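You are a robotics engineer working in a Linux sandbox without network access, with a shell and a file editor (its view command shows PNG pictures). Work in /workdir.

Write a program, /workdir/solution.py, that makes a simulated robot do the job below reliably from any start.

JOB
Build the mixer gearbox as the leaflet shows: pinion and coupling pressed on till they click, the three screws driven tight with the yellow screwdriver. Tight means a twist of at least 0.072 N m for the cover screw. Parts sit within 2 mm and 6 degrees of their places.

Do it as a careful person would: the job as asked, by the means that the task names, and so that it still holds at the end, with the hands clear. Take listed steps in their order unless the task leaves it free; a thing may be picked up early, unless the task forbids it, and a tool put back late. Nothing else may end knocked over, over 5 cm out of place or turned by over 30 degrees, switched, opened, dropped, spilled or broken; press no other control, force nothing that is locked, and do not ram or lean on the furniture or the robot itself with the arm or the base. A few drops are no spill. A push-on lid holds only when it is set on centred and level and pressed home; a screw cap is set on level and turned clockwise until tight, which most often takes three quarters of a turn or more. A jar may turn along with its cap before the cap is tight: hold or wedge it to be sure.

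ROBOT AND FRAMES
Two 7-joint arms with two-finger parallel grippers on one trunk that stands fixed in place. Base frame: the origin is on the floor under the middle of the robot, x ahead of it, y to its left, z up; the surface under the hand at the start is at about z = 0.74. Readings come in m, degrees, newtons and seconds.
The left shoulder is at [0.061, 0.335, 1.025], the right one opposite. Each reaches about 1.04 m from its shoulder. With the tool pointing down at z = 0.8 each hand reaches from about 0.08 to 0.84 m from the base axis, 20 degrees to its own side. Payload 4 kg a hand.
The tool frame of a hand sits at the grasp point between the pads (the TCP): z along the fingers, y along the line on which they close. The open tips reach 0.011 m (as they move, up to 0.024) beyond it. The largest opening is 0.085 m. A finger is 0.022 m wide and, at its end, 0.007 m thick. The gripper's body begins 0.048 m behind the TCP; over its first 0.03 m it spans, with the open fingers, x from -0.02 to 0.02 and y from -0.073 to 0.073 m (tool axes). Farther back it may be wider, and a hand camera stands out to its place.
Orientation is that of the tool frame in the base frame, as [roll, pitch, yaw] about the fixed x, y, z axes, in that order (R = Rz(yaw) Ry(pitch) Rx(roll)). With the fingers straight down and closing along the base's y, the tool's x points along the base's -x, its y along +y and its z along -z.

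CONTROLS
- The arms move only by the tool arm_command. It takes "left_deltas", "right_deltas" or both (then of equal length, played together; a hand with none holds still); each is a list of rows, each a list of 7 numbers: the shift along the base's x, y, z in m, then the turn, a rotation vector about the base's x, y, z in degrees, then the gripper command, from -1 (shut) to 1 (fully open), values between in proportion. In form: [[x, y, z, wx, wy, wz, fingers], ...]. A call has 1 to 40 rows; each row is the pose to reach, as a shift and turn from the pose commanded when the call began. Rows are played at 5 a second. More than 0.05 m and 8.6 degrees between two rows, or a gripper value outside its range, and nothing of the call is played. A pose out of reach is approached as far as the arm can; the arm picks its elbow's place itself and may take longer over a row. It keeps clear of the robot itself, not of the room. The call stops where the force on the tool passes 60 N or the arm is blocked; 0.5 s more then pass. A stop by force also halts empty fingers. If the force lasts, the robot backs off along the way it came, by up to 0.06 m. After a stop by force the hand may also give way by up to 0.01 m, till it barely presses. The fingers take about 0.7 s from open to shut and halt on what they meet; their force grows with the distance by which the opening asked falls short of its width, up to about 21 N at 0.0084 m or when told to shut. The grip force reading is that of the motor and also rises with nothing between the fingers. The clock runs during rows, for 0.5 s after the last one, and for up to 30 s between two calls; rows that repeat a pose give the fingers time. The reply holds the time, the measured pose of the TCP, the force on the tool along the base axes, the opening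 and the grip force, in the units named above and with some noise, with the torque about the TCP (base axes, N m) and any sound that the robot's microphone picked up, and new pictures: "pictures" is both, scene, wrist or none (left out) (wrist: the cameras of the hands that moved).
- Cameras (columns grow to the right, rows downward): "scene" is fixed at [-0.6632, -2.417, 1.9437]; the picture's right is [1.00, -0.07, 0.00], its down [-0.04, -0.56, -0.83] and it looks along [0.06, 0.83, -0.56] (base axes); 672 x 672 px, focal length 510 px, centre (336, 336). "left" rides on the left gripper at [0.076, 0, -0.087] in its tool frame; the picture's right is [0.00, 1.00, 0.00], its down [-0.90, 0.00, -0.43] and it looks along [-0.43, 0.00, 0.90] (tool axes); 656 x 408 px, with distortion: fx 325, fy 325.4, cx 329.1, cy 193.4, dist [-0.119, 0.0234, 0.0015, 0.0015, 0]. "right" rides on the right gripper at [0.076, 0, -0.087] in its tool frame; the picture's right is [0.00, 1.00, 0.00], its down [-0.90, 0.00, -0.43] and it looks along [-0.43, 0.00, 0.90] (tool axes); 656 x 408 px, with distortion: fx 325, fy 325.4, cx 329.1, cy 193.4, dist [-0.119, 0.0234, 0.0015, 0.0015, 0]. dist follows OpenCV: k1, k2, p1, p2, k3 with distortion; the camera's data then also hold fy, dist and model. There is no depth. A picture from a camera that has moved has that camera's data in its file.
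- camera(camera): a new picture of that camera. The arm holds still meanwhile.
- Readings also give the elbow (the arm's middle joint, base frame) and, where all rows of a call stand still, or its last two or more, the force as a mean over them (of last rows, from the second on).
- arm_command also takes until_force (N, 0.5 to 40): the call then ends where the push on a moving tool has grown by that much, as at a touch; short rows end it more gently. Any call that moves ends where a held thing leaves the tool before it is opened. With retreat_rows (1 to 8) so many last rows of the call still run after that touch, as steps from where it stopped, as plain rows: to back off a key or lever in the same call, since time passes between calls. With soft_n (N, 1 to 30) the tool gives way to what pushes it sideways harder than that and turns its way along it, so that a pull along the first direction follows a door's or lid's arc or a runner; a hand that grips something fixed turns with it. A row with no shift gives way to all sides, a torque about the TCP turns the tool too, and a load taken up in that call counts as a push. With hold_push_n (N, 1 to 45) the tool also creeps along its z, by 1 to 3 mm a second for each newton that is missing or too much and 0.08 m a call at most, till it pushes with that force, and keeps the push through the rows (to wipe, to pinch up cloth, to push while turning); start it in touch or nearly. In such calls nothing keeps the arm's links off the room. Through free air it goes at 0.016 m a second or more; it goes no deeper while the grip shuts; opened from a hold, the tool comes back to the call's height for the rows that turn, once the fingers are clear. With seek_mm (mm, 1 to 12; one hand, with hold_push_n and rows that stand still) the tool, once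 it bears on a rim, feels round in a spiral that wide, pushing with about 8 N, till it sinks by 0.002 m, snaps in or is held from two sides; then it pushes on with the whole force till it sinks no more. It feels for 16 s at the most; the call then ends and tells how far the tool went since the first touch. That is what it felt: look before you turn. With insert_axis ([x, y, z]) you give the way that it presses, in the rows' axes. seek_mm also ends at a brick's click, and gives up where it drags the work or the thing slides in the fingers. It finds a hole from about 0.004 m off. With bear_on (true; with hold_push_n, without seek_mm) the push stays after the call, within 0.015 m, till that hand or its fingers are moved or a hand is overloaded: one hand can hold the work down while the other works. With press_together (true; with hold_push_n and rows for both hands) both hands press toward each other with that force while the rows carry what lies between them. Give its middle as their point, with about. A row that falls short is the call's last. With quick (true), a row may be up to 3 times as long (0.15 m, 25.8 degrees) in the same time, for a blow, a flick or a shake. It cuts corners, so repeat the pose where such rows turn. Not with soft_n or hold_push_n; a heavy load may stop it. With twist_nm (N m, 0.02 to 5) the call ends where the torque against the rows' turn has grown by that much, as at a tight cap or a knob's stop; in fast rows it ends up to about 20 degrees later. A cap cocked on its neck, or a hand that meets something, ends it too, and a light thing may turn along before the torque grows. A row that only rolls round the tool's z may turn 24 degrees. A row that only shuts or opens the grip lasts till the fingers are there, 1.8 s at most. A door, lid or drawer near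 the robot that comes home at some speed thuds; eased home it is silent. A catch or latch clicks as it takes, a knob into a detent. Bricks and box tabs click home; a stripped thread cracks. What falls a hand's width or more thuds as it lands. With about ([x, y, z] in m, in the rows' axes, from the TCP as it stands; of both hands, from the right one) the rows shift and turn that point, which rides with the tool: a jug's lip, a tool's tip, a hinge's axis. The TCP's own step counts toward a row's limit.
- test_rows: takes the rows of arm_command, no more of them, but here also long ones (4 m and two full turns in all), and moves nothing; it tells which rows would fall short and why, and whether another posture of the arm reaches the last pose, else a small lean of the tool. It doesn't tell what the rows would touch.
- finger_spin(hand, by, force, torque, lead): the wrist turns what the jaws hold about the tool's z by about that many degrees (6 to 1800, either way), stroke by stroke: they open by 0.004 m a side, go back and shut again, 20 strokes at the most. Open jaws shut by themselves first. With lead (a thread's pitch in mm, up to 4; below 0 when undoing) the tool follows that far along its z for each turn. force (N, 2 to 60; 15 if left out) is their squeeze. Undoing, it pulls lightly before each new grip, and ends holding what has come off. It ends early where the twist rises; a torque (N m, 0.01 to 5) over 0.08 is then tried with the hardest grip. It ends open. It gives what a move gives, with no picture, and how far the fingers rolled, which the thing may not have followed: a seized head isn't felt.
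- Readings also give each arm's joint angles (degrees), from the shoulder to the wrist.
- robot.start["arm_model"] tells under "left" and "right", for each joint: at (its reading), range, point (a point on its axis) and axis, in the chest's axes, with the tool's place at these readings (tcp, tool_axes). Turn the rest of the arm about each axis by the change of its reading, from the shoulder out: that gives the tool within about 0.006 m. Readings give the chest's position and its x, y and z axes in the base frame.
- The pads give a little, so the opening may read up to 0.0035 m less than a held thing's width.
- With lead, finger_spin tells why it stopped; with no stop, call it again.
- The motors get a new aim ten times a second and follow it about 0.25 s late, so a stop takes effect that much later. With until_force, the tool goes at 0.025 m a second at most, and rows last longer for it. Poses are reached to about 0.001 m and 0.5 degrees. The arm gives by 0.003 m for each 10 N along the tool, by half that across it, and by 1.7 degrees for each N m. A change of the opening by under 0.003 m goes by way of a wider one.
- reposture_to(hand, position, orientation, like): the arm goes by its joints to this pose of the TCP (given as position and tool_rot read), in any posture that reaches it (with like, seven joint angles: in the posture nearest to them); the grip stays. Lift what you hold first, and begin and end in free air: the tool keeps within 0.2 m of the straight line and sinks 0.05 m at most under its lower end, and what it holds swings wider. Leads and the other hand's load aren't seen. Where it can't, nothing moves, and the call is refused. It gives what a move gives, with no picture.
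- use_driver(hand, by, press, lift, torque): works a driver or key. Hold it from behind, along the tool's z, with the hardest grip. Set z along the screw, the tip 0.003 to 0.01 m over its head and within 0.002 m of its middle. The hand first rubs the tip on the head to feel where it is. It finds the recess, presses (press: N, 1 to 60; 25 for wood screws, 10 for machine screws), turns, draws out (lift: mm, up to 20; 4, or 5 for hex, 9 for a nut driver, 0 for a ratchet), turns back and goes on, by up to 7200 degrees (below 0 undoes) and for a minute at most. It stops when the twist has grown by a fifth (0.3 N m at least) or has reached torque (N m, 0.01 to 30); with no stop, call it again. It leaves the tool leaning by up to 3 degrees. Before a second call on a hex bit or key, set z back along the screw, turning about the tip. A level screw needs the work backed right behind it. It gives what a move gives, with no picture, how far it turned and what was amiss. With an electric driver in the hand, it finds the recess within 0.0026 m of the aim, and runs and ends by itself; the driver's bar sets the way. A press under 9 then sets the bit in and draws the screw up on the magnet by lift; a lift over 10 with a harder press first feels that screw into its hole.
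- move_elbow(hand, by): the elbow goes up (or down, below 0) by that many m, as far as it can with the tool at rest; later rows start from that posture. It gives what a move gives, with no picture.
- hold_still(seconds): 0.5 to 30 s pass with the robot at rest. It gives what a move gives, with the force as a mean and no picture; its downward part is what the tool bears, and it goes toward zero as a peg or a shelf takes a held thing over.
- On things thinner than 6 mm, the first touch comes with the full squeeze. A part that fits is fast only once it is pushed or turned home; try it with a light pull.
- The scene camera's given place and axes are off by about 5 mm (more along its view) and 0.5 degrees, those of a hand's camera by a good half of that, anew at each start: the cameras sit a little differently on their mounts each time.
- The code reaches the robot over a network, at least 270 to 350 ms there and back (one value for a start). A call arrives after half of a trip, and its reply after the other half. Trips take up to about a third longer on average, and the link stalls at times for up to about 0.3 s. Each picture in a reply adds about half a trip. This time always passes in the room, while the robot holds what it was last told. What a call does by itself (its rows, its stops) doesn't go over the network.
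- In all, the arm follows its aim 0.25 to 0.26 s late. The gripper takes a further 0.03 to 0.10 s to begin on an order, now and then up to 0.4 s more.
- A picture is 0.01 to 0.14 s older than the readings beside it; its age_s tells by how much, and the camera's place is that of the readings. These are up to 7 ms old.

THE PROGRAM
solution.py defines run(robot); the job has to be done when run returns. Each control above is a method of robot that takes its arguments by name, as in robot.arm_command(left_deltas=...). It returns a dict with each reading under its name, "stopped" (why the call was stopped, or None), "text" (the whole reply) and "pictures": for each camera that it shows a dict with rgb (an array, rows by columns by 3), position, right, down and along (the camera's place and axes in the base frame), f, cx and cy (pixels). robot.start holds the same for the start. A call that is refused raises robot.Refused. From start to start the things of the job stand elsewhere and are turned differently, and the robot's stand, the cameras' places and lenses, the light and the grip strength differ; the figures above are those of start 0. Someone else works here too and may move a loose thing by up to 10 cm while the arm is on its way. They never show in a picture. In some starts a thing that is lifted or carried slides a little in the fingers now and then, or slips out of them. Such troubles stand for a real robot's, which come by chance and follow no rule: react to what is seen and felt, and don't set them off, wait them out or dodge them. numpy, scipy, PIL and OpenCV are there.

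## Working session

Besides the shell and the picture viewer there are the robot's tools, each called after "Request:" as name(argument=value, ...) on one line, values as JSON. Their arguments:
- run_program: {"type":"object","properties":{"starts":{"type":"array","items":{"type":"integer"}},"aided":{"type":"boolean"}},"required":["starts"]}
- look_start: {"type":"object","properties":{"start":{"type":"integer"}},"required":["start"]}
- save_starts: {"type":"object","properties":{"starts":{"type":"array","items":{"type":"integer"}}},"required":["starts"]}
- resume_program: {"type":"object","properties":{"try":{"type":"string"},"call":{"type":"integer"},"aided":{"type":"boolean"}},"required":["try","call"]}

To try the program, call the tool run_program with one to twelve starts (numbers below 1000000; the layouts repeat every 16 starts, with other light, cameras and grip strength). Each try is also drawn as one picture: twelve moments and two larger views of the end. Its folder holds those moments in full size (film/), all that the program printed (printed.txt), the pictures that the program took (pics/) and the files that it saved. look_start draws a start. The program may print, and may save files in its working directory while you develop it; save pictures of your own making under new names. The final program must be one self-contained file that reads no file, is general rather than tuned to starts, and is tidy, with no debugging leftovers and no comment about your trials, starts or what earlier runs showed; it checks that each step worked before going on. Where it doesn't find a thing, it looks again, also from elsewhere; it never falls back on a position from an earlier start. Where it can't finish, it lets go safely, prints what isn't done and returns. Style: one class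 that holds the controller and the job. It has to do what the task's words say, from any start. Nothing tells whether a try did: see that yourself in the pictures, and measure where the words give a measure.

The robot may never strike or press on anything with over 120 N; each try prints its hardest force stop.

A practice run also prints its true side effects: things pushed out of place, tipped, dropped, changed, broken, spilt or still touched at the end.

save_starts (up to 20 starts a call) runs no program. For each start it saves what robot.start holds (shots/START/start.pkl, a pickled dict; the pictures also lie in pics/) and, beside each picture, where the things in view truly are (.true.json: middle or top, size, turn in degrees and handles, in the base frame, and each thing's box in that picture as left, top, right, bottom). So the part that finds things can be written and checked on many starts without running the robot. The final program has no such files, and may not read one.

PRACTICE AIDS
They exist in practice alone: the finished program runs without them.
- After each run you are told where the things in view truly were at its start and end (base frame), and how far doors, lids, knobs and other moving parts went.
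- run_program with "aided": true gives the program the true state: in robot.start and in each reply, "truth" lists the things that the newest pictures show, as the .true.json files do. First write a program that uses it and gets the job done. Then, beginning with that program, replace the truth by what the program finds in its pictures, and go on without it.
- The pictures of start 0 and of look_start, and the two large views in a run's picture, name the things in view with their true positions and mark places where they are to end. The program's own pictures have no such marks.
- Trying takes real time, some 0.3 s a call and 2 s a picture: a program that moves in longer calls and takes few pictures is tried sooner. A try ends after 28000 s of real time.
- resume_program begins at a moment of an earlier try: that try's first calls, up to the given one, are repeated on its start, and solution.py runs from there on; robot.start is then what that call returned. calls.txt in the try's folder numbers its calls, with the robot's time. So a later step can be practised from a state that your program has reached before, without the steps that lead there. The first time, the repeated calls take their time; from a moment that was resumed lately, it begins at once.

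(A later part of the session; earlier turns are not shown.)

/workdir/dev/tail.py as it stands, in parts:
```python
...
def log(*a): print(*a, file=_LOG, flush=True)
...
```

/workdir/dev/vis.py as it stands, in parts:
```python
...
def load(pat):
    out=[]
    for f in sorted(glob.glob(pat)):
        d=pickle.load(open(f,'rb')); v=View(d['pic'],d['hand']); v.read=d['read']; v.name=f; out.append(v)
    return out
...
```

```bash
cd /workdir; cat dev/tail.py dev/x1.py dev/off.py dev/mock.py; cat /tmp/v8.py /tmp/v11.py
```

```text
# ================= dev logging
import pickle, time as _time, traceback
np.set_printoptions(precision=1, suppress=True, linewidth=200)
_LOG = open('log.txt', 'w')
def log(*a): print(*a, file=_LOG, flush=True)
_TN = {'pinion':'brass pinion','bearing':'ball bearing','coupling':'drive coupling','screw':'cover screw','cover':'gearbox cover','screwdriver':'cross screwdriver','case':'gear case'}
def _pk(t): return None if t is None else (t.shape.name, t.foot, t.axes, t.slack)
class Dev(GearboxBuilder):
    n = 0; calls = 0; t0 = _time.time(); truth = []; stack = []
    def call(self, control, **a):
        try: super().call(control, **a)
        except Trouble as e:
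            log('  ?? refused', str(e)[:140], np.round(self.joints(a.get('hand', 'right'))).astype(int), np.round(a.get('like', [0])).astype(int)); raise
        self.calls += 1; r = self.reading
        if 'truth' in r and r.get('pictures'): self.truth = r['truth']
        extra = [l[:230] for l in r['text'].split('\n') if not l.startswith(('time','left_','right_','chest','left joints','right joints','hardest','stops so','stopped in','picture','pics'))and l.strip()]
        odd = r.get('stopped') or control not in ('arm_command','camera') or 'hold_push_n' in a or any(k in r['text'] for k in ('heard','out of reach'))
        if odd and control != 'camera':
            h = a.get('hand') or ('left' if 'left_deltas' in a else 'right')
            log('     #%d t%.0f %s %s'%(self.calls, r['time'], control, h[0]), {k:v for k,v in a.items() if k in('hold_push_n','seek_mm','until_force','twist_nm')}, np.array(r[h+'_position'])*1000, 'F', r[h+'_force'], 'T', r[h+'_ft_torque'], 'w%.1f'%(r[h+'_grip_width']*1000), 'q', np.round(r[h+'_joint angles']).astype(int), (r['stopped'] or '')[:100], extra)
    def view(self, hand):
        v = super().view(hand); self.n += 1; g = self.holding[hand]
        pickle.dump({'pic': self.reading['pictures'][hand], 'hand': hand, 'mount': self.mounts[hand].copy(), 'read': {k:x for k,x in self.reading.items() if k not in('pictures','text')},
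                     'case': _pk(self.case), 'loose': [_pk(t) for t in self.loose], 'mounted': [_pk(t) for t in self.mounted], 'held': _pk(g and self.in_hand(hand))},
                    open('v_%03d_%s.pkl'%(self.n, '-'.join(self.stack[-2:])), 'wb'))
        return v
    def err(self, t):
        c = [q for q in self.truth if q['name'] == _TN.get(t.shape.name, t.shape.name)]
        if not c: return '?'
        q = min(c, key=lambda q: np.linalg.norm(q['centre'] - t.middle))
        return 'err %s tilt %.0f/%s' % ((t.middle - q['centre']) * 1000, t.tilt, q['tilt'])
def _wrap(name, after=None):
    def f(self, *a, **k):
        self.stack.append(name)
        try: r = getattr(GearboxBuilder, name)(self, *a, **k)
        except Trouble as e:
            if not getattr(e, 'told', 0): log('  !! %s #%d v%d: %s' % (name, self.calls, self.n, e)); e.told = 1
            raise
        finally: self.stack.pop()
        if after: after(self, r, *a)
        return r
    if hasattr(GearboxBuilder, name): setattr(Dev, name, f)
def _fmt(r): return '%s%d/%d%s'%(r.hand[0], r.pose[3]-bearing(r.pose[:3]-shoulder(r.hand)), r.pose[4], '' if r.posture==USUAL else r.posture)
_wrap('survey'); _wrap('recover'); _wrap('fetch'); _wrap('look_at'); _wrap('tighten')
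_wrap('find_bench', lambda s, r: log('case', s.case.foot*1000, s.err(s.case), s.case.evidence))
_wrap('take_stock', lambda s, r: log('stock', ' '.join('%s(%d,%d)%s%.0f' % (t.shape.name[-5:], *((t.middle-s.case.foot)[:2]*1000), 't%.0f_'%t.tilt if t.tilt>1 else '', t.evidence) for t in s.loose)))
_wrap('relocate', lambda s, r, *a: log('   seen v%d %s m%.2f e%.1f'%(s.n, r.shape.name, r.match, r.evidence), s.err(r)))
_wrap('study', lambda s, r, t: log('   studied v%d %s at'%(s.n, t.shape.name), (t.middle-s.case.foot)[:2]*1000, 'was e%.1f t%.0f:'%(t.evidence, t.tilt), _loc[0] and 'm%.2f e%.1f '%(_loc[0].match, _loc[0].evidence) + s.err(_loc[0]), '' if r else 'REJECTED'))
_loc = [None]; _locate = Bench.locate
def _l(s, shape, *a):
    r = _locate(s, shape, *a)
    if shape is not STUD: _loc[0] = r
    return r
Bench.locate = _l
_wrap('grasp', lambda s, r, p, thing: log('   grasp', _fmt(p.take), 'w %.1f/%.1f open %.0f'%(s.reading[p.take.hand+'_grip_width']*1000, p.grip.width*1000, p.take.opening*1000), 'held', s.holding[p.take.hand].held.foot*1000, 'plan', p.grip.held.foot*1000, 'q', np.round(s.joints(p.take.hand)).astype(int)))
_wrap('insert', lambda s, r, put, seat: log('   insert', _fmt(put), 'foot-goal', (s.in_hand(put.hand).foot-s.goal(seat).foot)*1000, 'F', s.reading[put.hand+'_force']))
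_wrap('set_down', lambda s, r, put: log('   set down', _fmt(put), put.pose[:3]*1000))
_wrap('inspect', lambda s, r, hand, part, m: log('   inspect v%d m%.2f'%(s.n, _last[0].match), s.err(part), '| case', s.err(s.case)))
_wrap('mount', lambda s, r, seat: r and log('MOUNTED', seat.shape.name, 't%.0f rt%.0f #%d'%(s.reading['time'], _time.time()-s.t0, s.calls)))
_last = [None]; _sighted = sighted
def sighted(*a):
    _last[0] = _sighted(*a); return _last[0]
_grips = Dev.grips
def _g(s, hand, grip):
    ok = _grips(s, hand, grip)
    if not ok: log('   width %.1f/%.1f' % (s.reading[hand+'_grip_width']*1000, grip.width*1000))
    return ok
Dev.grips = _g
def run(robot):
    job = Dev(robot)
    try: job.build()
    except Exception: log(traceback.format_exc()); print('CRASHED')
    log('END t%.0f rt%.0f'%(job.reading['time'], _time.time()-job.t0))
def _screw(s, p):
    c = [q for q in s.truth if q['name'] == 'cover screw' and np.linalg.norm((q['centre'] - p)[:2]) < .008]
    return c and ('scr', (p - c[0]['centre'])[:2] * 1000, c[0]['yaw'], c[0]['foot_top_z'][1], c[0]['tilt'])
def _ns(s, r, hand, recess, heading, hold):
    h = s.holding[hand].held
    log('   S v%d'%s.n, 'over %.1f'%(r[0]*1000), 'rz %.1f'%(recess[2]*1000), 'drift', (h.foot - hold) * 1000, 'head m%.2f'%_last[0].match, (_last[0].foot - recess)[:2]*1000, 'sw %.0f'%s.swivel(hand), 'STOP' if r[1] else '', *(_screw(s, recess) or ()))
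_wrap('take_aim'); _wrap('stroke', _ns); _wrap('gauge_bit', lambda s, r, hand, *a: log('   gauged', s.holding[hand].held.foot * 1000))
_wrap('drive', lambda s, r, *a: log('TIGHT t%.0f rt%.0f #%d'%(s.reading['time'], _time.time()-s.t0, s.calls)))
_wrap('make_room', lambda s, r, t: log('   made room for', t.shape.name)); _wrap('swing_high', lambda s, r, *a: log('   swung high', r))

Dev.ATTEMPTS = 6
import sys,glob,pickle,json,os
src=''.join(open(f).read() for f in sorted(glob.glob('/workdir/src/[a-z]_*.py')))
exec(compile(src,'/workdir/src_all.py','exec')); open('/workdir/src_all.py','w').write(src)
from PIL import Image
np.set_printoptions(precision=4,suppress=True,linewidth=170)
def loadrun(d,pat='*',mounts=None):
    mounts=mounts or {h:np.zeros(6) for h in HANDS}; out=[]
    for f in sorted(glob.glob(f'{d}/v_*_{pat}.pkl')):
        k=pickle.load(open(f,'rb')); h=k['hand']; v=View(k['pic'],mounts[h],k['read'][h+'_grip_width']); v.hand=h; v.name=os.path.basename(f)[2:-4]; v.read=k['read']; out.append(v)
    return out,mounts
def things(d): return json.load(open(d+'/things.json'))
def mont(ims,cols,f='/tmp/a.png'):
    h=max(i.shape[0] for i in ims); w=max(i.shape[1] for i in ims); W=np.zeros((h*-(-len(ims)//cols),w*cols,3),np.uint8)
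    for k,i in enumerate(ims): W[k//cols*h:k//cols*h+i.shape[0],k%cols*w:k%cols*w+i.shape[1]]=i if i.ndim==3 else i[...,None]
    Image.fromarray(W).save(f)
CASES=[(.64,0),(.59,.05),(.69,-.05),(.64,-.1),(.59,0),(.59,0),(.69,-.1),(.59,.1),(.49,-.05),(.54,0),(.49,.05),(.64,-.05),(.64,-.05),(.59,-.1),(.69,0),(.69,-.1)]
SH={'brass pinion':PINION,'white gear':WHITE_GEAR,'blue gear':BLUE_GEAR,'black gear':BLACK_GEAR,'long bush':LONG_BUSH,'short bush':SHORT_BUSH,'ball bearing':BEARING,'drive coupling':COUPLING,'cover screw':SCREW,'gearbox cover':COVER}
def draw(view,things,centre=None,half=None,size=240,blockers=(),text=None):
    if not isinstance(things,(list,tuple)): things=[things]
    t=things[0]; centre=t.middle if centre is None else centre; half=half or max(t.shape.radius,t.shape.height/2)*1.5+.004
    c=view.project(centre); h=half*view.scale(centre); k=size/2/h
    im=cv2.warpAffine(view.rgb,np.array([[k,0,size/2-k*c[0]],[0,k,size/2-k*c[1]]]),(size,size),flags=cv2.INTER_CUBIC)
    for t in things:
        for p in (t.outline(view,blockers)[1]-c)*k+size/2: cv2.circle(im,tuple(np.round(p*4).astype(int)),3,(255,0,0),-1,cv2.LINE_AA,2)
    if text: cv2.putText(im,text,(2,12),0,.42,(255,255,0),1)
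    return im
def loadcal(s,run='020'):
    d=f'/workdir/runs/{run}_start{s}'; x,m=pickle.load(open(d+'/cal.pkl','rb')); return d,x,m,loadrun(d,'*',m)[0]
NAME={s.name:s for k in KINDS for s in k}; NAME['case']=CASE
def unpk(t): return None if t is None else Thing(NAME[t[0]],t[1],t[2],t[3])
def lv(d,n,mounts=None):
    f=glob.glob(f'{d}/v_{n:03d}_*.pkl')[0]; k=pickle.load(open(f,'rb')); h=k['hand']; v=View(k['pic'],mounts[h] if mounts else k['mount'],k['read'][h+'_grip_width']); v.hand=h; v.read=k['read']; v.name=os.path.basename(f)[2:-4]
    v.case=unpk(k['case']); v.loose=[unpk(t) for t in k['loose']]; v.mounted=[unpk(t) for t in k['mounted']]; v.held=unpk(k['held']); return v
def lastmounts(d):
    m={}
    for f in sorted(glob.glob(f'{d}/v_*.pkl'))[::-1]:
        k=pickle.load(open(f,'rb')); m.setdefault(k['hand'],k['mount'])
        if len(m)==2: return m
def full(v,things=()):
    im=v.rgb.copy()
    for t in things:
        for p in t.outline(v)[1]: cv2.circle(im,tuple(np.round(p*4).astype(int)),2,(255,0,0),-1,cv2.LINE_AA,2)
    cv2.putText(im,v.name,(2,12),0,.45,(255,255,0),1); return im
def benchof(d):
    m=lastmounts(d); sv=[lv(d,i,m) for i in range(3,11)]; case=lv(d,17).case
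    return sv,case,Bench(refine(Thing(BOARD,case.foot-[.0256,0,.014],np.eye(3)),sv,[case],4*MM),sv)
"""Kinematic dry run to catch slips in the code paths (no physics, pictures are canned)."""
import sys; sys.path.insert(0,'/tmp'); sys.path.insert(0,'/workdir/dev')
import os,pickle,random,numpy as np
os.makedirs('/tmp/mock',exist_ok=True); os.chdir('/tmp/mock')
import t5; s=int(sys.argv[1]); d,vs,sv,T,case0,B0=t5.prep(s); F0=t5.found(d)
exec(open('/workdir/solution.py').read())
pickle.dump=lambda *a:None; _dump=None
start=pickle.load(open(f'/workdir/shots/{s}/start.pkl','rb')); NAME={q.name:q for k in KINDS for q in k}
class Robot:
    class Refused(Exception): pass
    def __init__(s): s.start=start; s.r=dict(start); s.job=None; s.n=0
    def put(s,h,p,A,posture=USUAL):
        s.r[h+'_position']=list(p); s.r[h+'_tool_rot']=list(Rotation.from_matrix(A).as_euler('xyz',degrees=True))
        hd=bearing(A[:,1])-90; pose=np.array([*p,hd,np.degrees(np.arctan2(-A[:,2]@level(hd),-A[2,2]))]); q,e=joint_angles(h,pose,*posture)
        s.r[h+'_joint angles']=list(q); s.r[h+'_elbow']=e
    def out(s,**k): s.r.update(stopped=None,text='snap'); s.r.update(k); return s.r
    def arm_command(s,**k):
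        stop=None
        for h in HANDS:
            if h+'_deltas' in k:
                R=np.array(k[h+'_deltas']); assert len(R)<=40; D=np.diff(np.vstack([np.zeros(7),R]),axis=0)
                Q=Rotation.from_rotvec(np.vstack([np.zeros(3),R[:,3:6]]),degrees=True)
                assert np.linalg.norm(D[:,:3],axis=1).max()<=.05 and np.degrees((Q[1:]*Q[:-1].inv()).magnitude()).max()<8.6 and abs(R[:,6]).max()<=1,R
                p,A=s.job.measured(h); p=p+R[-1,:3]; A=Q[-1].as_matrix()@A
                if 'hold_push_n' in k:
                    if 'twist_nm' in k: p[2]-=.0065; s.n+=1; stop='the torque grew' if s.n%26>22 else None
                    elif s.job.holding[h].held.shape is DRIVER: p[2]-=.02
                    else: p[2]-=.06
                s.put(h,p,A,s.job.posture[h]); s.r[h+'_grip_width']=(R[-1,6]+1)*.0425 or s.width*(random.random()>.04)
        return s.out(stopped=stop)
    def camera(s,camera): return s.out()
    def move_elbow(s,**k): return s.out()
    def reposture_to(s,hand,position,orientation,like):
        if random.random()<.2: raise s.Refused('no')
        s.put(hand,position,Rotation.from_euler('xyz',orientation,degrees=True).as_matrix(),(15,like[5]<0)); return s.out()
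robot=Robot(); job=robot.job=Dev(robot)
mk=lambda t:Thing(NAME[t.shape.name],t.foot,t.axes,t.slack,.6,9)
def fb(): job.case=Thing(CASE,case0.foot,case0.axes); job.views=[job.view('left')]; job.bench=Bench(Thing(BOARD,B0.board.foot,B0.board.axes),job.views); job.bench.table_edge=-.2
job.find_bench=fb
world=[mk(t) for t in F0]
Bench.find=lambda b,w,v,f:[replace(t) for t in world if t.shape in w]; Bench.clutter=lambda *a:np.zeros((0,3)); Bench.fixture=lambda *a:False
Bench.locate=lambda b,sh,spot,*a:replace(min((t for t in world if t.shape is sh),key=lambda t:np.linalg.norm(t.middle-spot)))
rated=lambda t,*a:replace(t,match=0)
_sighted=lambda t,*a:replace(t,match=.6 if random.random()>.1 else 0,evidence=9); find_bit=lambda v,near,r:near
_v=Dev.view
def view(j,h):
    p,A=j.measured(h); pic=dict(start['pictures'][h]); pic.update(position=p+A@CAMERA_PLACE,right=A[:,1],along=A@unit(CAMERA_ALONG),down=np.cross(A@unit(CAMERA_ALONG),A[:,1]))
    j.reading['pictures']={h:pic}; return _v(j,h)
Dev.view=view
_gr=Dev.grasp; _sd=Dev.set_down
def grasp(j,plan,thing): j.lastplan=plan; robot.width=plan.grip.width; j.last=min((t for t in world if t.shape is thing.shape),key=lambda t:np.linalg.norm(t.middle-thing.middle)); _gr(j,plan,thing)
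def sd(j,put):
    t=j.in_hand(put.hand); _sd(j,put)
    if put is j.lastplan.put and t.shape is not DRIVER: j.last.foot=j.lastplan.goal.foot; j.last.axes=np.eye(3)
_in=Dev.inspect
def ins(j,*a): _in(j,*a); world.remove(j.last)
Dev.grasp=grasp; Dev.set_down=sd; Dev.inspect=ins
job.build()
exec(open('/workdir/dev/off.py').read())
d='/workdir/runs/025_start22'
sv,case,B=benchof(d)
w=Thing(WHITE_GEAR,np.array([.561,.143,.754]),np.eye(3))
print([ (s*1000).round() for s in B.spots(WHITE_GEAR,sv,[case],8)])
bv=best_views(sv,w.middle,3); f=B.locate(WHITE_GEAR,w.middle,bv,[case]); print(f.foot,f.tilt,f.match,f.evidence)
ims=[full(v) for v in bv[:2]]+[(np.dstack([v.colour('white')]*3)*255).astype(np.uint8) for v in bv[:2]]
mont(ims,2)
exec(open('/workdir/dev/off.py').read())
d='/workdir/runs/025_start31'
sv,case,B=benchof(d); k=lv(d,17); taken=[case]+[t for t in k.loose if t.shape is not SCREW]
sp=B.spots(SCREW,sv,taken,16); print([(s*1000).round()[:2].tolist() for s in sp])
for p in ([.675,.016,.763],[.749,-.213,.763],[.811,-.367,.763]):
    p=np.array(p); bv=best_views(sv,p,3); f=B.locate(SCREW,p,bv,taken); print(p,min(np.linalg.norm((s-p)[:2]) for s in sp),f.match,f.evidence,f.tilt,B.fixture(f,bv,taken))
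    line=f.placed(np.outer(np.linspace(0.1, 0.9, 6), SCREW.height * UP)); print([lookup(v.colour('white'),v.project(line)).mean() for v in bv], B.locate(STUD,p,bv,taken).evidence, [v.rgb[tuple(v.project(line[-1]).astype(int)[::-1])] for v in bv], bv[0].balance)
```

```bash
cd /workdir; ls runs | tr '\n' ' '; echo; ls runs/025_start28 | head -40 | tr '\n' ' '; echo; W=260 /tmp/L 025 28 | head -60
```

```text
002_start1 003_start8 004_start13 005_start13 006_start13 007_start13 008_start13 009_start13 010_start13 011_start13 012_start13 013_start13 014_start13 015_start13 016_start13 017_start13 018_start13 019_start2 019_start4 019_start5 020_start0 020_start1 020_start10 020_start12 020_start2 020_start3 020_start4 020_start5 020_start6 020_start7 020_start8 020_start9 021_start0 021_start13 022_start0 022_start1 022_start13 022_start14 022_start2 022_start3 022_start5 022_start7 023_start10 023_start12 023_start14 023_start4 023_start6 023_start7 023_start8 023_start9 024_start0 024_start1 024_start10 024_start11 024_start12 024_start14 024_start15 024_start2 024_start4 024_start7 024_start8 024_start9 025_start17 025_start19 025_start20 025_start21 025_start22 025_start24 025_start25 025_start26 025_start27 025_start28 025_start29 025_start31 
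calls.txt film film.png log.txt pics printed.txt solution.py v_001_find_bench.pkl v_002_find_bench.pkl v_003_find_bench-survey.pkl v_004_find_bench-survey.pkl v_005_find_bench-survey.pkl v_006_find_bench-survey.pkl v_007_find_bench-survey.pkl v_008_find_bench-survey.pkl v_009_find_bench-survey.pkl v_010_find_bench-survey.pkl v_011_find_bench-look_at.pkl v_012_find_bench-look_at.pkl v_013_find_bench-look_at.pkl v_014_find_bench-look_at.pkl v_015_find_bench-look_at.pkl v_016_find_bench-look_at.pkl v_017_fetch-study.pkl v_018_fetch-study.pkl v_019_fetch-study.pkl v_020_fetch-relocate.pkl v_021_fetch-survey.pkl v_022_fetch-survey.pkl v_023_fetch-survey.pkl v_024_fetch-survey.pkl v_025_fetch-survey.pkl v_026_fetch-survey.pkl v_027_fetch-survey.pkl v_028_fetch-survey.pkl v_029_fetch-relocate.pkl v_030_inspect-look_at.pkl v_031_fetch-relocate.pkl v_032_inspect-look_at.pkl v_033_fetch-relocate.pkl 
case [639.8 -49.3 754.6] err [-0.2 0.7 0.6] tilt 0/0 24
stock cover(68,-300)t5_31 river(-130,-266)t86_14 gear(-102,323)16 gear(25,338)12 gear(16,146)18 aring(-87,198)21 inion(-202,74)t87_5 bush(-72,242)9 bush(-16,-146)11 pling(-159,12)14 screw(79,-47)6 screw(-203,-6)6 screw(114,45)5
 studied v19 pinion at [-202. 74.3] was e4.8 t87: m0.54 e10.7 err [0.6 0.5 1.3] tilt 96/95 
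 seen v20 pinion m0.47 e5.6 err [-0.3 0.8 1.3] tilt 96/95
 grasp l42/-10 w 12.2/11.9 open 26 held [-20.4 0. 23.1] plan [-20.5 0. 23.3] q [ 5 44 -66 99 54 67 90]
 #46 t157 l {'until_force': 1.5} [ 488.7 -102.7 785.9] F [0.3, 0.1, 0.7] w12.2 q [ 78 77 18 54 -137 -81 51] row8 the force on the tool changed by as much as was asked []
 set down l265/65 [ 489.1 -102.5 785.8]
 #53 t176 reposture_to l {} [ 520.2 270.4 1029.6] F [-0.5, 0.0, -0.5] w85.4 q [-12 25 -29 81 12 77 -18] []
stock cover(68,-300)t5_31 river(-130,-266)t86_14 gear(-102,323)16 gear(25,338)12 gear(16,146)18 aring(-87,198)21 bush(-72,242)9 bush(-16,-146)11 pling(-159,12)14 screw(79,-47)6 screw(-203,-6)6 screw(114,45)5 inion(-141,-47)9
 seen v29 pinion m0.49 e6.4 err [-0.2 0.1 0.6] tilt 0/0
 grasp l224/0 w 12.9/11.9 open 26 held [ 0.2 0. 34.6] plan [ 0. 0. 34.3] q [ 31 51 -33 57 26 78 -59]
 #76 t235 l {'push': 25, 'seek_mm': 3} [639.8 2. 845. ] F [-0.2, 0.1, 0.3] w12.4 q [ 23 61 -19 45 17 76 -97] row5 sank [0.0, -0.0003, -0.0011]', 'heard: snap']
 insert l269/0 foot-goal [-0. -0.6 -0.2] F [-0.2, 0.1, 0.3]
 inspect v30 m0.51 err [-0.1 0.7 0.6] tilt 0/0 | case err [-0.2 0.7 0.6] tilt 0/0
MOUNTED pinion t246 rt545 #82
 seen v31 white gear m0.54 e10.3 err [0.5 0.3 0.3] tilt 0/0
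 grasp l154/0 w 43.0/43.5 open 58 held [-0.5 -0. 24.4] plan [ 0. -0. 24.1] q [-12 52 -39 59 31 77 9]
 #95 t285 l {'push': 8, 'seek_mm': 3} [640.7 -28.7 834.8] F [-0.3, -0.5, 0.3] w43.0 q [ 22 68 -39 38 36 82 16] row5 sank [0.0004, -0.0004, 0.0]']
 insert l151/0 foot-goal [ 0.5 -0.9 -0.2] F [-0.3, -0.5, 0.3]
 inspect v32 m0.29 err [-0.2 0.7 0.3] tilt 0/0 | case err [-0.2 0.7 0.6] tilt 0/0
MOUNTED white gear t294 rt603 #101
 seen v33 blue gear m0.56 e11.4 err [0.2 0.4 0.8] tilt 0/0
 seen v34 blue gear m0.49 e9.5 err [-0.4 0.2 0.8] tilt 0/0
 grasp l127/10 w 47.6/47.6 open 62 held [-2.4 -0. 27.2] plan [-2.2 -0. 27.2] q [-33 38 -54 97 29 54 31]
 #116 t331 l {'push': 8, 'seek_mm': 3} [640.7 -57.6 836.9] F [-0.9, 0.2, 1.3] w45.7 q [ 15 69 -50 43 38 74 44] row5 sank [0.0004, 0.0002, -0.0121]']
 insert l124/9 foot-goal [ 0.4 -1.1 -0.9] F [-0.9, 0.2, 1.3]
 inspect v35 m0.53 err [-1.2 0.7 0.8] tilt 0/0 | case err [-0.2 0.7 0.6] tilt 0/0
MOUNTED blue gear t340 rt656 #122
 seen v36 black gear m0.62 e12.7 err [0.3 0.6 0.3] tilt 0/0
 grasp l151/20 w 51.2/53.6 open 68 held [-4. -0. 34.7] plan [-3.4 -0. 34. ] q [ -9 48 -48 77 31 51 11]
 #140 t378 l {'push': 8, 'seek_mm': 3} [640.2 -88.2 849.6] F [0.8, -1.0, 0.0] w51.2 q [ 12 69 -56 47 36 67 45] row5 sank [0.0006, -0.0001, -0.0163]']
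 #146 t403 l {'push': 8, 'seek_mm': 4} [641.1 -86.2 855.6] F [-2.3, 0.1, 1.2] w51.2 q [ 14 68 -52 44 35 70 46] ['went: [0.0009, 0.0008, -0.0068]']
 #154 t416 l {'push': 8, 'seek_mm': 5} [639.3 -87.9 858.5] F [-0.5, 0.3, -0.2] w51.2 q [ 14 67 -51 47 34 68 43] row5 sank [-0.0002, 0.0001, -0.0042]']
 !! insert #156 v36: the black gear does not go onto its seat
 #160 t428 l {'until_force': 1.5} [651.6 104.3 790.5] F [-0.4, 0.4, -0.1] w51.2 q [ -5 56 -38 84 35 33 9] row8 the force on the tool changed by as much as was asked []
 set down l151/20 [650.9 104.1 787.7]
stock cover(68,-300)t5_31 river(-130,-266)t86_14 aring(-87,198)21 bush(-72,242)9 bush(-16,-146)11 pling(-159,12)14 screw(79,-47)6 screw(-203,-6)6 screw(114,45)5 gear(17,147)17
 seen v45 black gear m0.50 e9.9 err [-0.8 0.5 0.3] tilt 0/0
 grasp r203/15 w 52.9/53.6 open 68 held [-13.8 -0. 35.9] plan [-13.1 -0. 34.6] q [ 29 57 -14 39 6 70 23]
 #184 t502 r {'push': 8, 'seek_mm': 3} [639.1 -88.1 856.1] F [-1.3, -2.9, 6.8] w52.9 q [ 4 52 -26 67 7 58 66] ['went: [-0.0019, 0.0036, -0.0003]']
 #190 t528 r {'push': 8, 'seek_mm': 4} [639.1 -90.5 856.1] F [-0.3, 1.9, 7.5] w52.9 q [ 3 53 -27 66 7 60 69] ['went: [-0.0008, 0.0009, -0.0001]']
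 #196 t554 r {'push': 8, 'seek_mm': 5} [638.8 -96.8 855.9] F [3.6, 0.8, 8.2] w52.9 q [ 2 52 -26 68 8 57 68] ['went: [-0.0009, -0.0059, -0.0001]']
 !! insert #198 v45: the black gear does not go onto its seat
 #203 t569 r {'until_force': 1.5} [658.2 101.2 791.8] F [0.6, 0.8, 0.7] w52.9 q [ 28 64 -14 49 7 54 24] row9 the force on the tool changed by as much as was asked []
 set down r203/15 [658. 101.7 791.4]
stock cover(68,-300)t5_31 river(-130,-266)t86_14 aring(-87,198)21 bush(-72,242)9 bush(-16,-146)11 pling(-159,12)14 screw(79,-47)6 screw(-203,-6)6 screw(114,45)5 gear(16,147)18
 seen v54 black gear m0.46 e8.8 err [0.3 0.4 0.3] tilt 0/0
 grasp r203/15 w 52.3/53.6 open 68 held [-13.6 0. 34.7] plan [-13.1 0. 34.6] q [30 58 -8 39 0 70 26]
 #229 t636 r {'push': 8, 'seek_mm': 3} [641.2 -92. 860.8] F [0.4, 0.3, -0.6] w52.0 q [ 6 51 -19 67 -1 58 72] row5 sank [0.0008, 0.0016, -0.0065]']
 #233 t646 r {'push': 8, 'seek_mm': 4} [638.6 -94.3 854.9] F [0.4, -0.1, 0.7] w51.8 q [ 6 51 -19 68 0 58 73] row5 sank [-0.003, -0.0027, -0.006]']
 #242 t666 r {'push': 8, 'seek_mm': 5} [637.3 -94.3 854.3] F [0.4, -0.6, 0.6] w51.8 q [ 6 51 -19 68 0 58 72] row5 sank [-0.0032, -0.0029, -0.0069]']
 !! insert #244 v54: the black gear does not go onto its seat
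 #249 t680 r {'until_force': 1.5} [657.9 99.9 787.1] F [-0.1, 0.9, 0.1] w51.8 q [30 64 -8 50 0 53 27] row11 the force on the tool changed by as much as was asked []
 set down r203/15 [658.1 100.5 791.4]
stock cover(68,-300)t5_31 river(-130,-266)t86_14 aring(-87,198)21 bush(-72,242)9 bush(-16,-146)11 pling(-159,12)14 screw(79,-47)6 screw(-203,-6)6 screw(114,45)5 gear(11,148)16
 seen v63 black gear m0.51 e10.0 err [-0.7 0.8 0.3] tilt 0/0
 grasp r203/15 w 51.1/53.6 open 68 held [-13.1 0. 34.8] plan [-13.1 0. 34.6] q [ 34 56 3 42 -10 70 29]
 #270 t743 r {'push': 8, 'seek_mm': 3} [641.3 -87.7 851.6] F [0.3, 0.8, 1.0] w51.1 q [12 51 -8 66 -8 59 77] row5 sank [0.0009, 0.0034, -0.0077]']
 #274 t755 r {'push': 8, 'seek_mm': 4} [640.2 -89.2 853.2] F [0.4, 1.1, 1.8] w51.1 q [11 50 -9 67 -8 58 76] row5 sank [-0.0004, 0.0023, -0.0118]']
 #279 t766 r {'push': 8, 'seek_mm': 5} [639. -91.4 853. ] F [0.1, 0.2, 0.7] w51.1 q [ 10 50 -10 68 -8 58 78] row5 sank [-0.0015, -0.0006, -0.0087]']
```

```bash
cd /workdir; grep -h "   insert" runs/02[45]_start*/log.txt | awk '{$1="";print}' | head -50; python - <<'E'
import pickle,glob
k=pickle.load(open(glob.glob('/workdir/runs/025_start28/v_005*')[0],'rb'))
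for t in k['read']['truth']: print(t)
E
```

```text
 l265/0 foot-goal [ 0.8 -0.5 -2.5] F [0.1, -0.9, 1.1]
 l148/0 foot-goal [ 0.4 -0.1 -1.2] F [-1.7, -2.0, 7.8]
 l120/0 foot-goal [ 1.2 -0.5 -5.1] F [-0.8, -1.6, 8.4]
 l123/9 foot-goal [ 0.8 -1.8 -2. ] F [-1.2, -0.9, -0.5]
 r158/10 foot-goal [ 2.2 0.5 -2.8] F [0.4, -1.7, 7.1]
 l190/4 foot-goal [ 1.8 -0.3 -4.5] F [-2.5, 0.5, 9.6]
 r243/0 foot-goal [ 0.3 0.5 -0.2] F [1.0, -0.1, 0.4]
 r59/-2 foot-goal [0.8 0.4 0.4] F [0.3, -0.7, 6.6]
 l254/0 foot-goal [0.5 0. 0.1] F [-0.4, 0.0, 0.6]
 r166/4 foot-goal [ 0.5 0.2 -1. ] F [-0.5, -0.8, 1.0]
 r174/10 foot-goal [ 0. 0.1 -0.7] F [0.4, -1.5, 0.7]
 r253/0 foot-goal [ 0.9 2.3 -10.9] F [-0.2, -0.2, -0.1]
 l263/0 foot-goal [-0.7 -1.9 -3.2] F [-0.3, 0.4, 0.3]
 l266/0 foot-goal [-0.1 -0.3 0.2] F [1.0, 0.1, -0.3]
 l119/-4 foot-goal [ 0.2 -0.6 0.1] F [0.7, -1.1, -0.2]
 l121/0 foot-goal [-0.1 -0.3 -0.2] F [1.0, -0.8, 0.8]
 l156/0 foot-goal [ 1.4 -1.4 0.5] F [-1.2, -0.1, -0.8]
 r254/0 foot-goal [-1. -0.6 -0.4] F [1.5, -0.5, -0.1]
 r196/0 foot-goal [-0.6 -0.4 -0.3] F [0.0, 1.1, 0.5]
 l304/-15 foot-goal [-1.6 -0.2 0.1] F [6.3, 2.6, 7.6]
 l127/0 foot-goal [-1.2 -1.3 -0.2] F [1.1, -1.2, -0.1]
 l211/0 foot-goal [-0.1 0.3 -0.2] F [-0.3, -0.9, -0.3]
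 l174/0 foot-goal [-0.9 -0.4 -0.3] F [4.7, -0.3, 7.6]
 r51/0 foot-goal [-1.5 -0.2 -0. ] F [0.9, 0.6, 0.4]
 r228/0 foot-goal [-0.7 0.3 0.8] F [-1.4, -1.1, 4.3]
 r173/0 foot-goal [ 0.7 -0.1 -0.6] F [-0.6, 1.4, 3.6]
 r195/0 foot-goal [ 0.1 -0.2 -0.7] F [0.9, 0.3, 0.9]
 r201/0 foot-goal [-0.5 -0.5 -0.1] F [1.6, -0.6, -0.6]
 l279/0 foot-goal [-0. -0.4 -0.1] F [0.2, 0.1, 0.6]
 l151/0 foot-goal [-0.2 -1.1 0.8] F [0.4, 1.4, 0.0]
 l124/10 foot-goal [ 0.6 -0.8 -0.2] F [-1.9, -0.2, -0.4]
 l126/19 foot-goal [-1. -0.2 -0.1] F [0.3, 0.7, 5.0]
 l161/5 foot-goal [ 0.3 -0.4 -1.6] F [-1.2, 0.2, -0.5]
 l144/9 foot-goal [ 0.2 -0.2 -0.7] F [-0.4, -0.7, 8.0]
 r67/0 foot-goal [-0.8 -2.1 -0.5] F [0.5, 0.6, 0.8]
 r63/0 foot-goal [ 0.6 -0.3 0.4] F [-0.5, -0.7, 3.2]
 r178/4 foot-goal [-0.2 -1. -0.3] F [0.0, -0.7, 1.7]
 r160/4 foot-goal [ 0.3 -1. -0.3] F [2.8, 1.4, 2.1]
 r158/0 foot-goal [-1. -0.6 -0.5] F [1.7, 0.1, -0.3]
 r77/0 foot-goal [ 0.2 -0.8 0.1] F [-0.3, -1.2, -0.4]
 l154/4 foot-goal [ 0.9 -0.9 -3.1] F [1.1, 0.3, -0.2]
 l136/10 foot-goal [-0.4 -0.6 1.1] F [1.9, -0.1, 1.0]
 l118/24 foot-goal [-0.2 -0.1 -0.3] F [0.2, 2.2, -0.1]
 l161/14 foot-goal [ 0. -0.7 -0.2] F [-0.1, 1.0, 0.8]
 l196/5 foot-goal [ 0.8 -1.7 -1.9] F [0.4, 0.0, 8.8]
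 l168/10 foot-goal [-0.1 -0.5 -2.8] F [1.5, -0.2, 8.4]
 r205/4 foot-goal [-0.1 -1.2 -0.4] F [0.5, 1.1, 1.2]
 r241/20 foot-goal [0.5 0.2 1.4] F [-1.0, -0.9, 4.1]
 l52/-4 foot-goal [-0.4 -1. -0.1] F [0.0, 0.0, 0.9]
 r158/9 foot-goal [-0.5 -0.6 -0.6] F [0.4, 0.1, 0.8]
{'name': 'white gear', 'centre': [0.665, 0.289, 0.763], 'size': [0.043, 0.043, 0.018], 'yaw': 54.0, 'tilt': 0, 'foot_top_z': [0.754, 0.771]}
{'name': 'blue gear', 'centre': [0.537, 0.273, 0.767], 'size': [0.047, 0.047, 0.026], 'yaw': -59.0, 'tilt': 0, 'foot_top_z': [0.754, 0.78]}
{'name': 'black gear', 'centre': [0.656, 0.097, 0.78], 'size': [0.053, 0.053, 0.052], 'yaw': 146.0, 'tilt': 0, 'foot_top_z': [0.754, 0.805]}
{'name': 'long bush', 'centre': [0.567, 0.193, 0.763], 'size': [0.013, 0.013, 0.018], 'yaw': -39.0, 'tilt': 0, 'foot_top_z': [0.754, 0.772]}
{'name': 'short bush', 'centre': [0.623, -0.196, 0.759], 'size': [0.013, 0.013, 0.01], 'yaw': -26.0, 'tilt': 0, 'foot_top_z': [0.754, 0.763]}
{'name': 'ball bearing', 'centre': [0.552, 0.149, 0.759], 'size': [0.028, 0.028, 0.01], 'yaw': 35.0, 'tilt': 0, 'foot_top_z': [0.754, 0.764]}
{'name': 'gearbox cover', 'centre': [0.709, -0.351, 0.77], 'size': [0.17, 0.088, 0.016], 'yaw': -102.0, 'tilt': 5, 'foot_top_z': [0.753, 0.786]}
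{'name': 'brass pinion', 'centre': [0.438, 0.024, 0.747], 'size': [0.015, 0.015, 0.018], 'yaw': -95.0, 'tilt': 95, 'foot_top_z': [0.736, 0.759]}
{'name': 'cover screw', 'centre': [0.436, -0.056, 0.749], 'size': [0.009, 0.009, 0.018], 'yaw': -57.0, 'tilt': 0, 'foot_top_z': [0.74, 0.758]}
{'name': 'drive coupling', 'centre': [0.479, -0.039, 0.764], 'size': [0.026, 0.028, 0.021], 'yaw': -110.0, 'tilt': 0, 'foot_top_z': [0.754, 0.775]}
{'name': 'cross screwdriver', 'centre': [0.51, -0.315, 0.769], 'size': [0.204, 0.034, 0.031], 'yaw': -90.0, 'tilt': 0, 'foot_top_z': [0.754, 0.785], 'handles': [[0.51, -0.259, 0.769]]}
{'name': 'gear case', 'centre': [0.64, -0.05, 0.802], 'size': [0.17, 0.09, 0.096], 'yaw': -90.0, 'tilt': 0, 'foot_top_z': [0.754, 0.85]}
{'name': 'green work board', 'centre': [0.615, -0.05, 0.752], 'size': [0.76, 0.33, 0.024], 'yaw': -90.0, 'tilt': 0, 'foot_top_z': [0.74, 0.764]}
```

```bash
cd /workdir; for d in runs/025_start*; do python - $d <<'E'
import sys,re,numpy as np
d=sys.argv[1]; L=open(d+'/log.txt').read().split('\n'); D=[]
for l in L:
    m=re.search(r'S v\d+ over (\S+) rz (\S+) drift \[([^\]]*)\] head m(\S+)',l)
    if m: D.append([float(x) for x in m.group(3).split()]+[float(m.group(4))])
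if D:
    D=np.array(D); print(d,len(D),'min',D.min(0),'max',D.max(0),[l.strip()[:70] for l in L if '!!' in l])
E
done; W=150 /tmp/L 025 19 | grep -E " S v|!!|gauged|TIGHT" | sed -n 1,75p
```

```text
runs/025_start17 80 min [-15.9   -0.3  -14.8    0.29] max [1.   2.2  2.8  0.54] ['!! insert #34 v17: the move was stopped: stopped in row 11 (left hand)', '!! relocate #96 v33: the blue gear is not where it was seen']
runs/025_start19 81 min [ -0.6  -3.2 -15.3   0. ] max [28.5  -0.2  -0.5   0.48] ['!! take_aim #896 v126: the screwdriver has shifted in the fingers', '!! grasp #999 v151: the fingers did not close on the coupling']
runs/025_start24 80 min [-3.8 -1.7 -2.   0.3] max [4.8  0.5  1.4  0.52] ['!! gauge_bit #400 v83: the bit does not come to rest on the cover']
runs/025_start25 81 min [ -3.1  -1.3 -10.9   0.3] max [6.4 0.6 0.6 0.5] []
runs/025_start26 80 min [-2.3 -2.  -1.6  0.3] max [4.1  2.6  2.1  0.53] ['!! grasp #120 v25: the fingers did not close on the long bush']
runs/025_start27 85 min [ -7.6   -2.5  -19.8    0.26] max [7.6  2.1  4.9  0.47] ['!! relocate #65 v25: the white gear is not where it was seen']
runs/025_start29 81 min [-2.4  -1.4  -2.7   0.31] max [4.   1.   0.2  0.48] ['!! gauge_bit #506 v83: the bit does not come to rest on the cover']
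 gauged [ 76.7 -0.3 147.3]
 S v49 over -0.0 rz 855.9 drift [-0.2 -0.2 -0.6] head m0.39 [0. 0.] sw 76 scr [ 1.8 -0.1] 26.0 0.86 0
 S v50 over 0.2 rz 855.8 drift [ 1.6 -0.5 -1.6] head m0.34 [ 0. -0.1] sw 73 scr [ 1.8 -0.2] -15.0 0.86 0
 S v51 over 0.1 rz 855.7 drift [ 3. -0.5 -2.4] head m0.34 [0.1 0.3] sw 72 scr [1.9 0. ] -105.0 0.859 0
 S v52 over -0.0 rz 855.6 drift [ 3.4 -0.9 -2.6] head m0.37 [-0.2 -0.5] sw 70 scr [ 1.7 -0.3] 165.0 0.859 0
 S v53 over 0.1 rz 855.5 drift [ 3.6 -1.4 -2.8] head m0.38 [-0.1 -0.3] sw 68 scr [ 1.7 -0.5] 75.0 0.859 0
 S v54 over -0.1 rz 855.3 drift [ 3.4 -2.3 -2.7] head m0.33 [-0.1 -0.3] sw 67 scr [ 1.6 -0.7] -16.0 0.859 0
 S v55 over 0.3 rz 855.1 drift [ 3.5 -2.2 -2.7] head m0.37 [0. 0.1] sw 65 scr [ 1.6 -0.7] -105.0 0.859 0
 S v56 over 0.2 rz 855.1 drift [ 3.5 -2.7 -2.7] head m0.40 [ 0.1 -0. ] sw 64 scr [ 1.7 -0.7] 166.0 0.858 0
 S v57 over -0.4 rz 855.0 drift [ 3.3 -2.4 -2.6] head m0.41 [-0.1 -0.2] sw 63 scr [ 1.6 -0.8] 73.0 0.858 0
 S v58 over 0.2 rz 854.7 drift [ 1.8 -3.1 -1.7] head m0.39 [-0.2 -0.1] sw 77 scr [ 1.5 -0.9] -17.0 0.858 0
 S v59 over 0.0 rz 854.7 drift [ 0.5 -3.1 -0.9] head m0.34 [ 0.2 -0. ] sw 75 scr [ 1.6 -0.9] -109.0 0.858 0
 S v60 over 0.1 rz 854.5 drift [ 2. -2.6 -1.8] head m0.40 [-0.1 0. ] sw 72 scr [ 1.5 -0.9] 162.0 0.858 0
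 S v61 over -0.1 rz 854.4 drift [ 3.1 -2.2 -2.5] head m0.44 [-0.1 -0. ] sw 69 scr [ 1.4 -0.9] 71.0 0.857 0
 S v62 over 0.2 rz 854.2 drift [ 2.4 -2.6 -2. ] head m0.40 [-0.1 -0. ] sw 68 scr [ 1.4 -0.9] -20.0 0.857 0
 S v63 over 0.2 rz 854.2 drift [ 3. -2.9 -2.4] head m0.44 [-0.1 -0.2] sw 67 scr [ 1.4 -1. ] -111.0 0.857 0
 S v64 over 0.1 rz 854.1 drift [ 1.9 -3.2 -1.7] head m0.41 [-0.2 -0.1] sw 66 scr [ 1.2 -1.1] 159.0 0.857 0
 S v65 over -0.3 rz 854.0 drift [ 2.9 -2.6 -2.3] head m0.40 [-0. 0.] sw 63 scr [ 1.2 -1.1] 69.0 0.857 0
 S v66 over 0.0 rz 853.7 drift [ 3.1 -2.8 -2.5] head m0.42 [-0.1 -0. ] sw 77 scr [ 1.2 -1.1] -21.0 0.856 0
 S v67 over 0.2 rz 853.6 drift [ 3.2 -3. -2.5] head m0.43 [ 0. -0.1] sw 77 scr [ 1.2 -1.1] -113.0 0.856 0
 S v68 over 0.1 rz 853.5 drift [ 4. -2.8 -3. ] head m0.42 [-0.2 0. ] sw 73 scr [ 1.1 -1.1] 158.0 0.856 0
 S v69 over 0.1 rz 853.4 drift [ 4.1 -2.6 -3. ] head m0.41 [-0.4 0. ] sw 71 scr [ 0.8 -1.1] 67.0 0.856 0
 S v70 over 0.2 rz 853.3 drift [ 3.2 -2.9 -2.5] head m0.42 [-0.1 -0. ] sw 69 scr [ 1.7 -1.1] -20.0 0.856 0
 S v71 over -0.1 rz 853.3 drift [ 3.7 -3. -2.8] head m0.44 [-0.2 -0.1] sw 67 scr [ 1.6 -1.1] -111.0 0.855 0
 S v72 over -0.1 rz 853.1 drift [ 4.3 -2.9 -3.1] head m0.44 [-0.1 0.1] sw 65 scr [ 1.5 -1.1] 159.0 0.855 0
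 S v73 over 0.0 rz 852.9 drift [ 4. -2.7 -3. ] head m0.42 [-0.1 0. ] sw 66 STOP scr [ 1.5 -1.1] 69.0 0.855 0
 S v74 over 0.5 rz 852.7 drift [ 5.2 -2.4 -3.7] head m0.47 [0.1 0.1] sw 66 STOP scr [ 1.6 -1. ] 9.0 0.855 0
 S v75 over 0.7 rz 852.8 drift [ 5.9 -1.9 -4.2] head m0.48 [0. 0.1] sw 79 STOP scr [ 1.6 -0.9] -2.0 0.855 0
TIGHT t1171 rt1852 #490
 gauged [ 83.6 -1.8 145.9]
 S v77 over -0.3 rz 855.9 drift [ 6.6 -1.9 -1.9] head m0.39 [0. 0.] sw 76 scr [ 1.7 -0.2] -95.0 0.86 0
 S v78 over -0.2 rz 855.6 drift [ 6.2 -1.8 -1.6] head m0.36 [-0.5 -0. ] sw 73 scr [ 2.4 -0.2] -125.0 0.86 0
 S v79 over 0.0 rz 855.4 drift [ 6.3 -2.1 -1.7] head m0.28 [-0.3 0.1] sw 71 scr [ 2.2 -0.1] 145.0 0.859 0
 S v80 over 0.0 rz 855.3 drift [ 6.2 -2.4 -1.6] head m0.38 [-0.2 0.2] sw 68 scr [2.1 0. ] 56.0 0.859 0
 S v81 over -0.1 rz 855.1 drift [ 5.8 -2.5 -1.4] head m0.37 [0.2 0.2] sw 68 scr [1.2 0.2] -35.0 0.859 0
 S v82 over -0.0 rz 855.0 drift [ 6.1 -2.6 -1.6] head m0.44 [-0.1 0.1] sw 66 scr [2.1 0.2] -124.0 0.859 0
 S v83 over 0.2 rz 854.8 drift [ 7.2 -2.7 -2.2] head m0.43 [-0.1 0.2] sw 65 scr [2.1 0.3] 146.0 0.859 0
 S v84 over -0.0 rz 854.7 drift [ 8.2 -2.7 -2.9] head m0.39 [ 0.1 -0. ] sw 77 scr [2.1 0.3] 55.0 0.858 0
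 S v85 over 0.1 rz 854.6 drift [ 9.2 -2.3 -3.5] head m0.40 [0.3 0.2] sw 76 scr [ 1.3 -0.5] -34.0 0.858 0
 S v86 over 0.1 rz 854.5 drift [10.4 -2.3 -4.3] head m0.39 [ 0. -0.1] sw 73 scr [ 1.3 -0.6] -125.0 0.858 0
 S v87 over -0.0 rz 854.3 drift [11.9 -2.1 -5.2] head m0.42 [-0. -0.1] sw 71 scr [ 1.3 -0.6] 145.0 0.858 0
 S v88 over 0.2 rz 854.2 drift [12.9 -2.1 -5.9] head m0.37 [-0.3 -0.4] sw 69 scr [ 1.1 -0.9] 56.0 0.858 0
 S v89 over 0.1 rz 854.1 drift [13.3 -2.2 -6.2] head m0.38 [-0.5 -0.2] sw 67 scr [ 0.8 -1.1] -35.0 0.857 0
 S v90 over 0.1 rz 854.0 drift [13.5 -2.2 -6.3] head m0.38 [-0.1 -0. ] sw 66 scr [ 1.7 -1.1] -125.0 0.857 0
 S v91 over -0.2 rz 853.9 drift [13.3 -1.8 -6.2] head m0.42 [-0.2 0. ] sw 76 scr [ 1.6 -1.1] 145.0 0.857 0
 S v92 over 0.2 rz 853.7 drift [13.7 -2.1 -6.4] head m0.42 [-0. -0.1] sw 74 scr [ 1.5 -1.1] 56.0 0.857 0
 S v93 over 0.0 rz 853.7 drift [13.9 -2.5 -6.6] head m0.41 [-0.1 0. ] sw 73 scr [ 1.5 -1.1] -35.0 0.857 0
 S v94 over -0.1 rz 853.5 drift [13.8 -2.3 -6.6] head m0.42 [-0.2 -0.1] sw 70 scr [ 1.3 -1.2] -125.0 0.856 0
 S v95 over 0.2 rz 853.3 drift [13.2 -2.5 -6.1] head m0.35 [ 0. -0.2] sw 68 scr [ 1.4 -1.3] 145.0 0.856 0
 S v96 over 0.2 rz 853.3 drift [13.2 -2.2 -6.1] head m0.43 [0. 0.1] sw 66 scr [ 1.4 -1.2] 55.0 0.856 0
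 S v97 over -0.1 rz 853.2 drift [12.9 -2.5 -5.9] head m0.45 [ 0.1 -0.1] sw 64 scr [ 1.5 -1.3] -35.0 0.856 0
 S v98 over 0.2 rz 853.0 drift [13.6 -2.1 -6.4] head m0.48 [-0.2 0.1] sw 64 scr [ 1.4 -1.2] -125.0 0.856 0
 S v99 over -0.2 rz 853.0 drift [14.4 -2.4 -6.9] head m0.42 [-0. -0.] sw 77 scr [ 1.4 -1.2] 145.0 0.855 0
 S v100 over 0.2 rz 852.7 drift [14.8 -2.6 -7.2] head m0.38 [ 0. -0.8] sw 75 scr [ 1.4 -1.7] 55.0 0.855 0
 S v101 over 0.2 rz 852.6 drift [15.8 -2.3 -7.9] head m0.39 [-0.1 0.1] sw 72 STOP scr [ 1.3 -1.7] -35.0 0.855 0
 S v102 over 0.4 rz 852.6 drift [16.6 -2.1 -8.5] head m0.33 [0.4 0.3] sw 72 STOP scr [ 0.6 -1.5] -119.0 0.855 0
 S v103 over 0.3 rz 852.6 drift [17.3 -1.9 -9. ] head m0.41 [0.1 0.3] sw 73 STOP scr [ 0.6 -1.2] -126.0 0.855 0
TIGHT t1659 rt2624 #710
 gauged [ 95.3 -1.9 140.4]
 S v105 over -0.3 rz 855.9 drift [18.5 -1.9 -7.5] head m0.25 [0.3 0.2] sw 75 scr [ 2. -1.2] -28.0 0.86 0
 S v106 over -0.2 rz 855.7 drift [18.5 -1.7 -7.6] head m0.17 [-1. -0.6] sw 72 scr [ 2. -1.2] -123.0 0.86 0
 S v107 over -0.0 rz 855.4 drift [17.2 -1.4 -6.6] head m0.41 [0. 0.7] sw 69 scr [ 2. -0.7] 147.0 0.859 0
 S v108 over 0.2 rz 855.3 drift [15.1 -2.1 -5.2] head m0.37 [-0.2 -0.4] sw 67 scr [ 1.9 -1. ] 57.0 0.859 0
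 S v109 over 0.0 rz 855.2 drift [13.9 -2.6 -4.4] head m0.39 [-0.1 0.1] sw 64 scr [ 1.8 -0.9] -33.0 0.859 0
 S v110 over -0.0 rz 855.1 drift [13.5 -2.9 -4.1] head m0.43 [-0. 0.2] sw 79 scr [ 1.8 -0.8] -123.0 0.859 0
 S v111 over 0.0 rz 854.9 drift [13.8 -3.2 -4.3] head m0.36 [0.2 0.2] sw 76 scr [ 2. -0.7] 147.0 0.859 0
 S v112 over -0.1 rz 854.8 drift [14.8 -2.6 -5. ] head m0.35 [-0.2 -0.4] sw 73 scr [ 1.9 -1. ] 57.0 0.858 0
 S v113 over 0.2 rz 854.6 drift [15.4 -2.7 -5.4] head m0.37 [-0. -0.] sw 71 scr [ 1.9 -1. ] -33.0 0.858 0
 S v114 over 0.0 rz 854.5 drift [16.9 -2.6 -6.5] head m0.36 [-0.1 -0.1] sw 69 scr [ 1.8 -1.1] -123.0 0.858 0
 S v115 over 0.3 rz 854.4 drift [18.5 -2.4 -7.5] head m0.46 [0. 0.6] sw 70 scr [ 1.8 -0.7] 147.0 0.858 0
 S v116 over 0.0 rz 854.4 drift [19.8 -2.2 -8.5] head m0.30 [ 0.3 -0.1] sw 71 scr [ 2. -0.8] 57.0 0.858 0
 S v117 over 0.2 rz 854.2 drift [21.3 -2.5 -9.6] head m0.23 [-0. 0.5] sw 72 scr [ 2. -0.8] -34.0 0.857 0
 S v118 over 0.3 rz 854.2 drift [ 21.9 -2.2 -10. ] head m0.00 [-3. -1.5] sw 72 scr [ 2. -0.8] -123.0 0.857 0
 S v119 over 0.1 rz 854.1 drift [ 22.8 -2.5 -10.7] head m0.00 [-3. -1.5] sw 74 scr [ 2. -0.8] 147.0 0.857 0
 S v120 over 0.2 rz 854.1 drift [ 24.4 -2.6 -12. ] head m0.00 [-3. -1.5] sw 74 scr [ 2. -0.8] 57.0 0.857 0
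```

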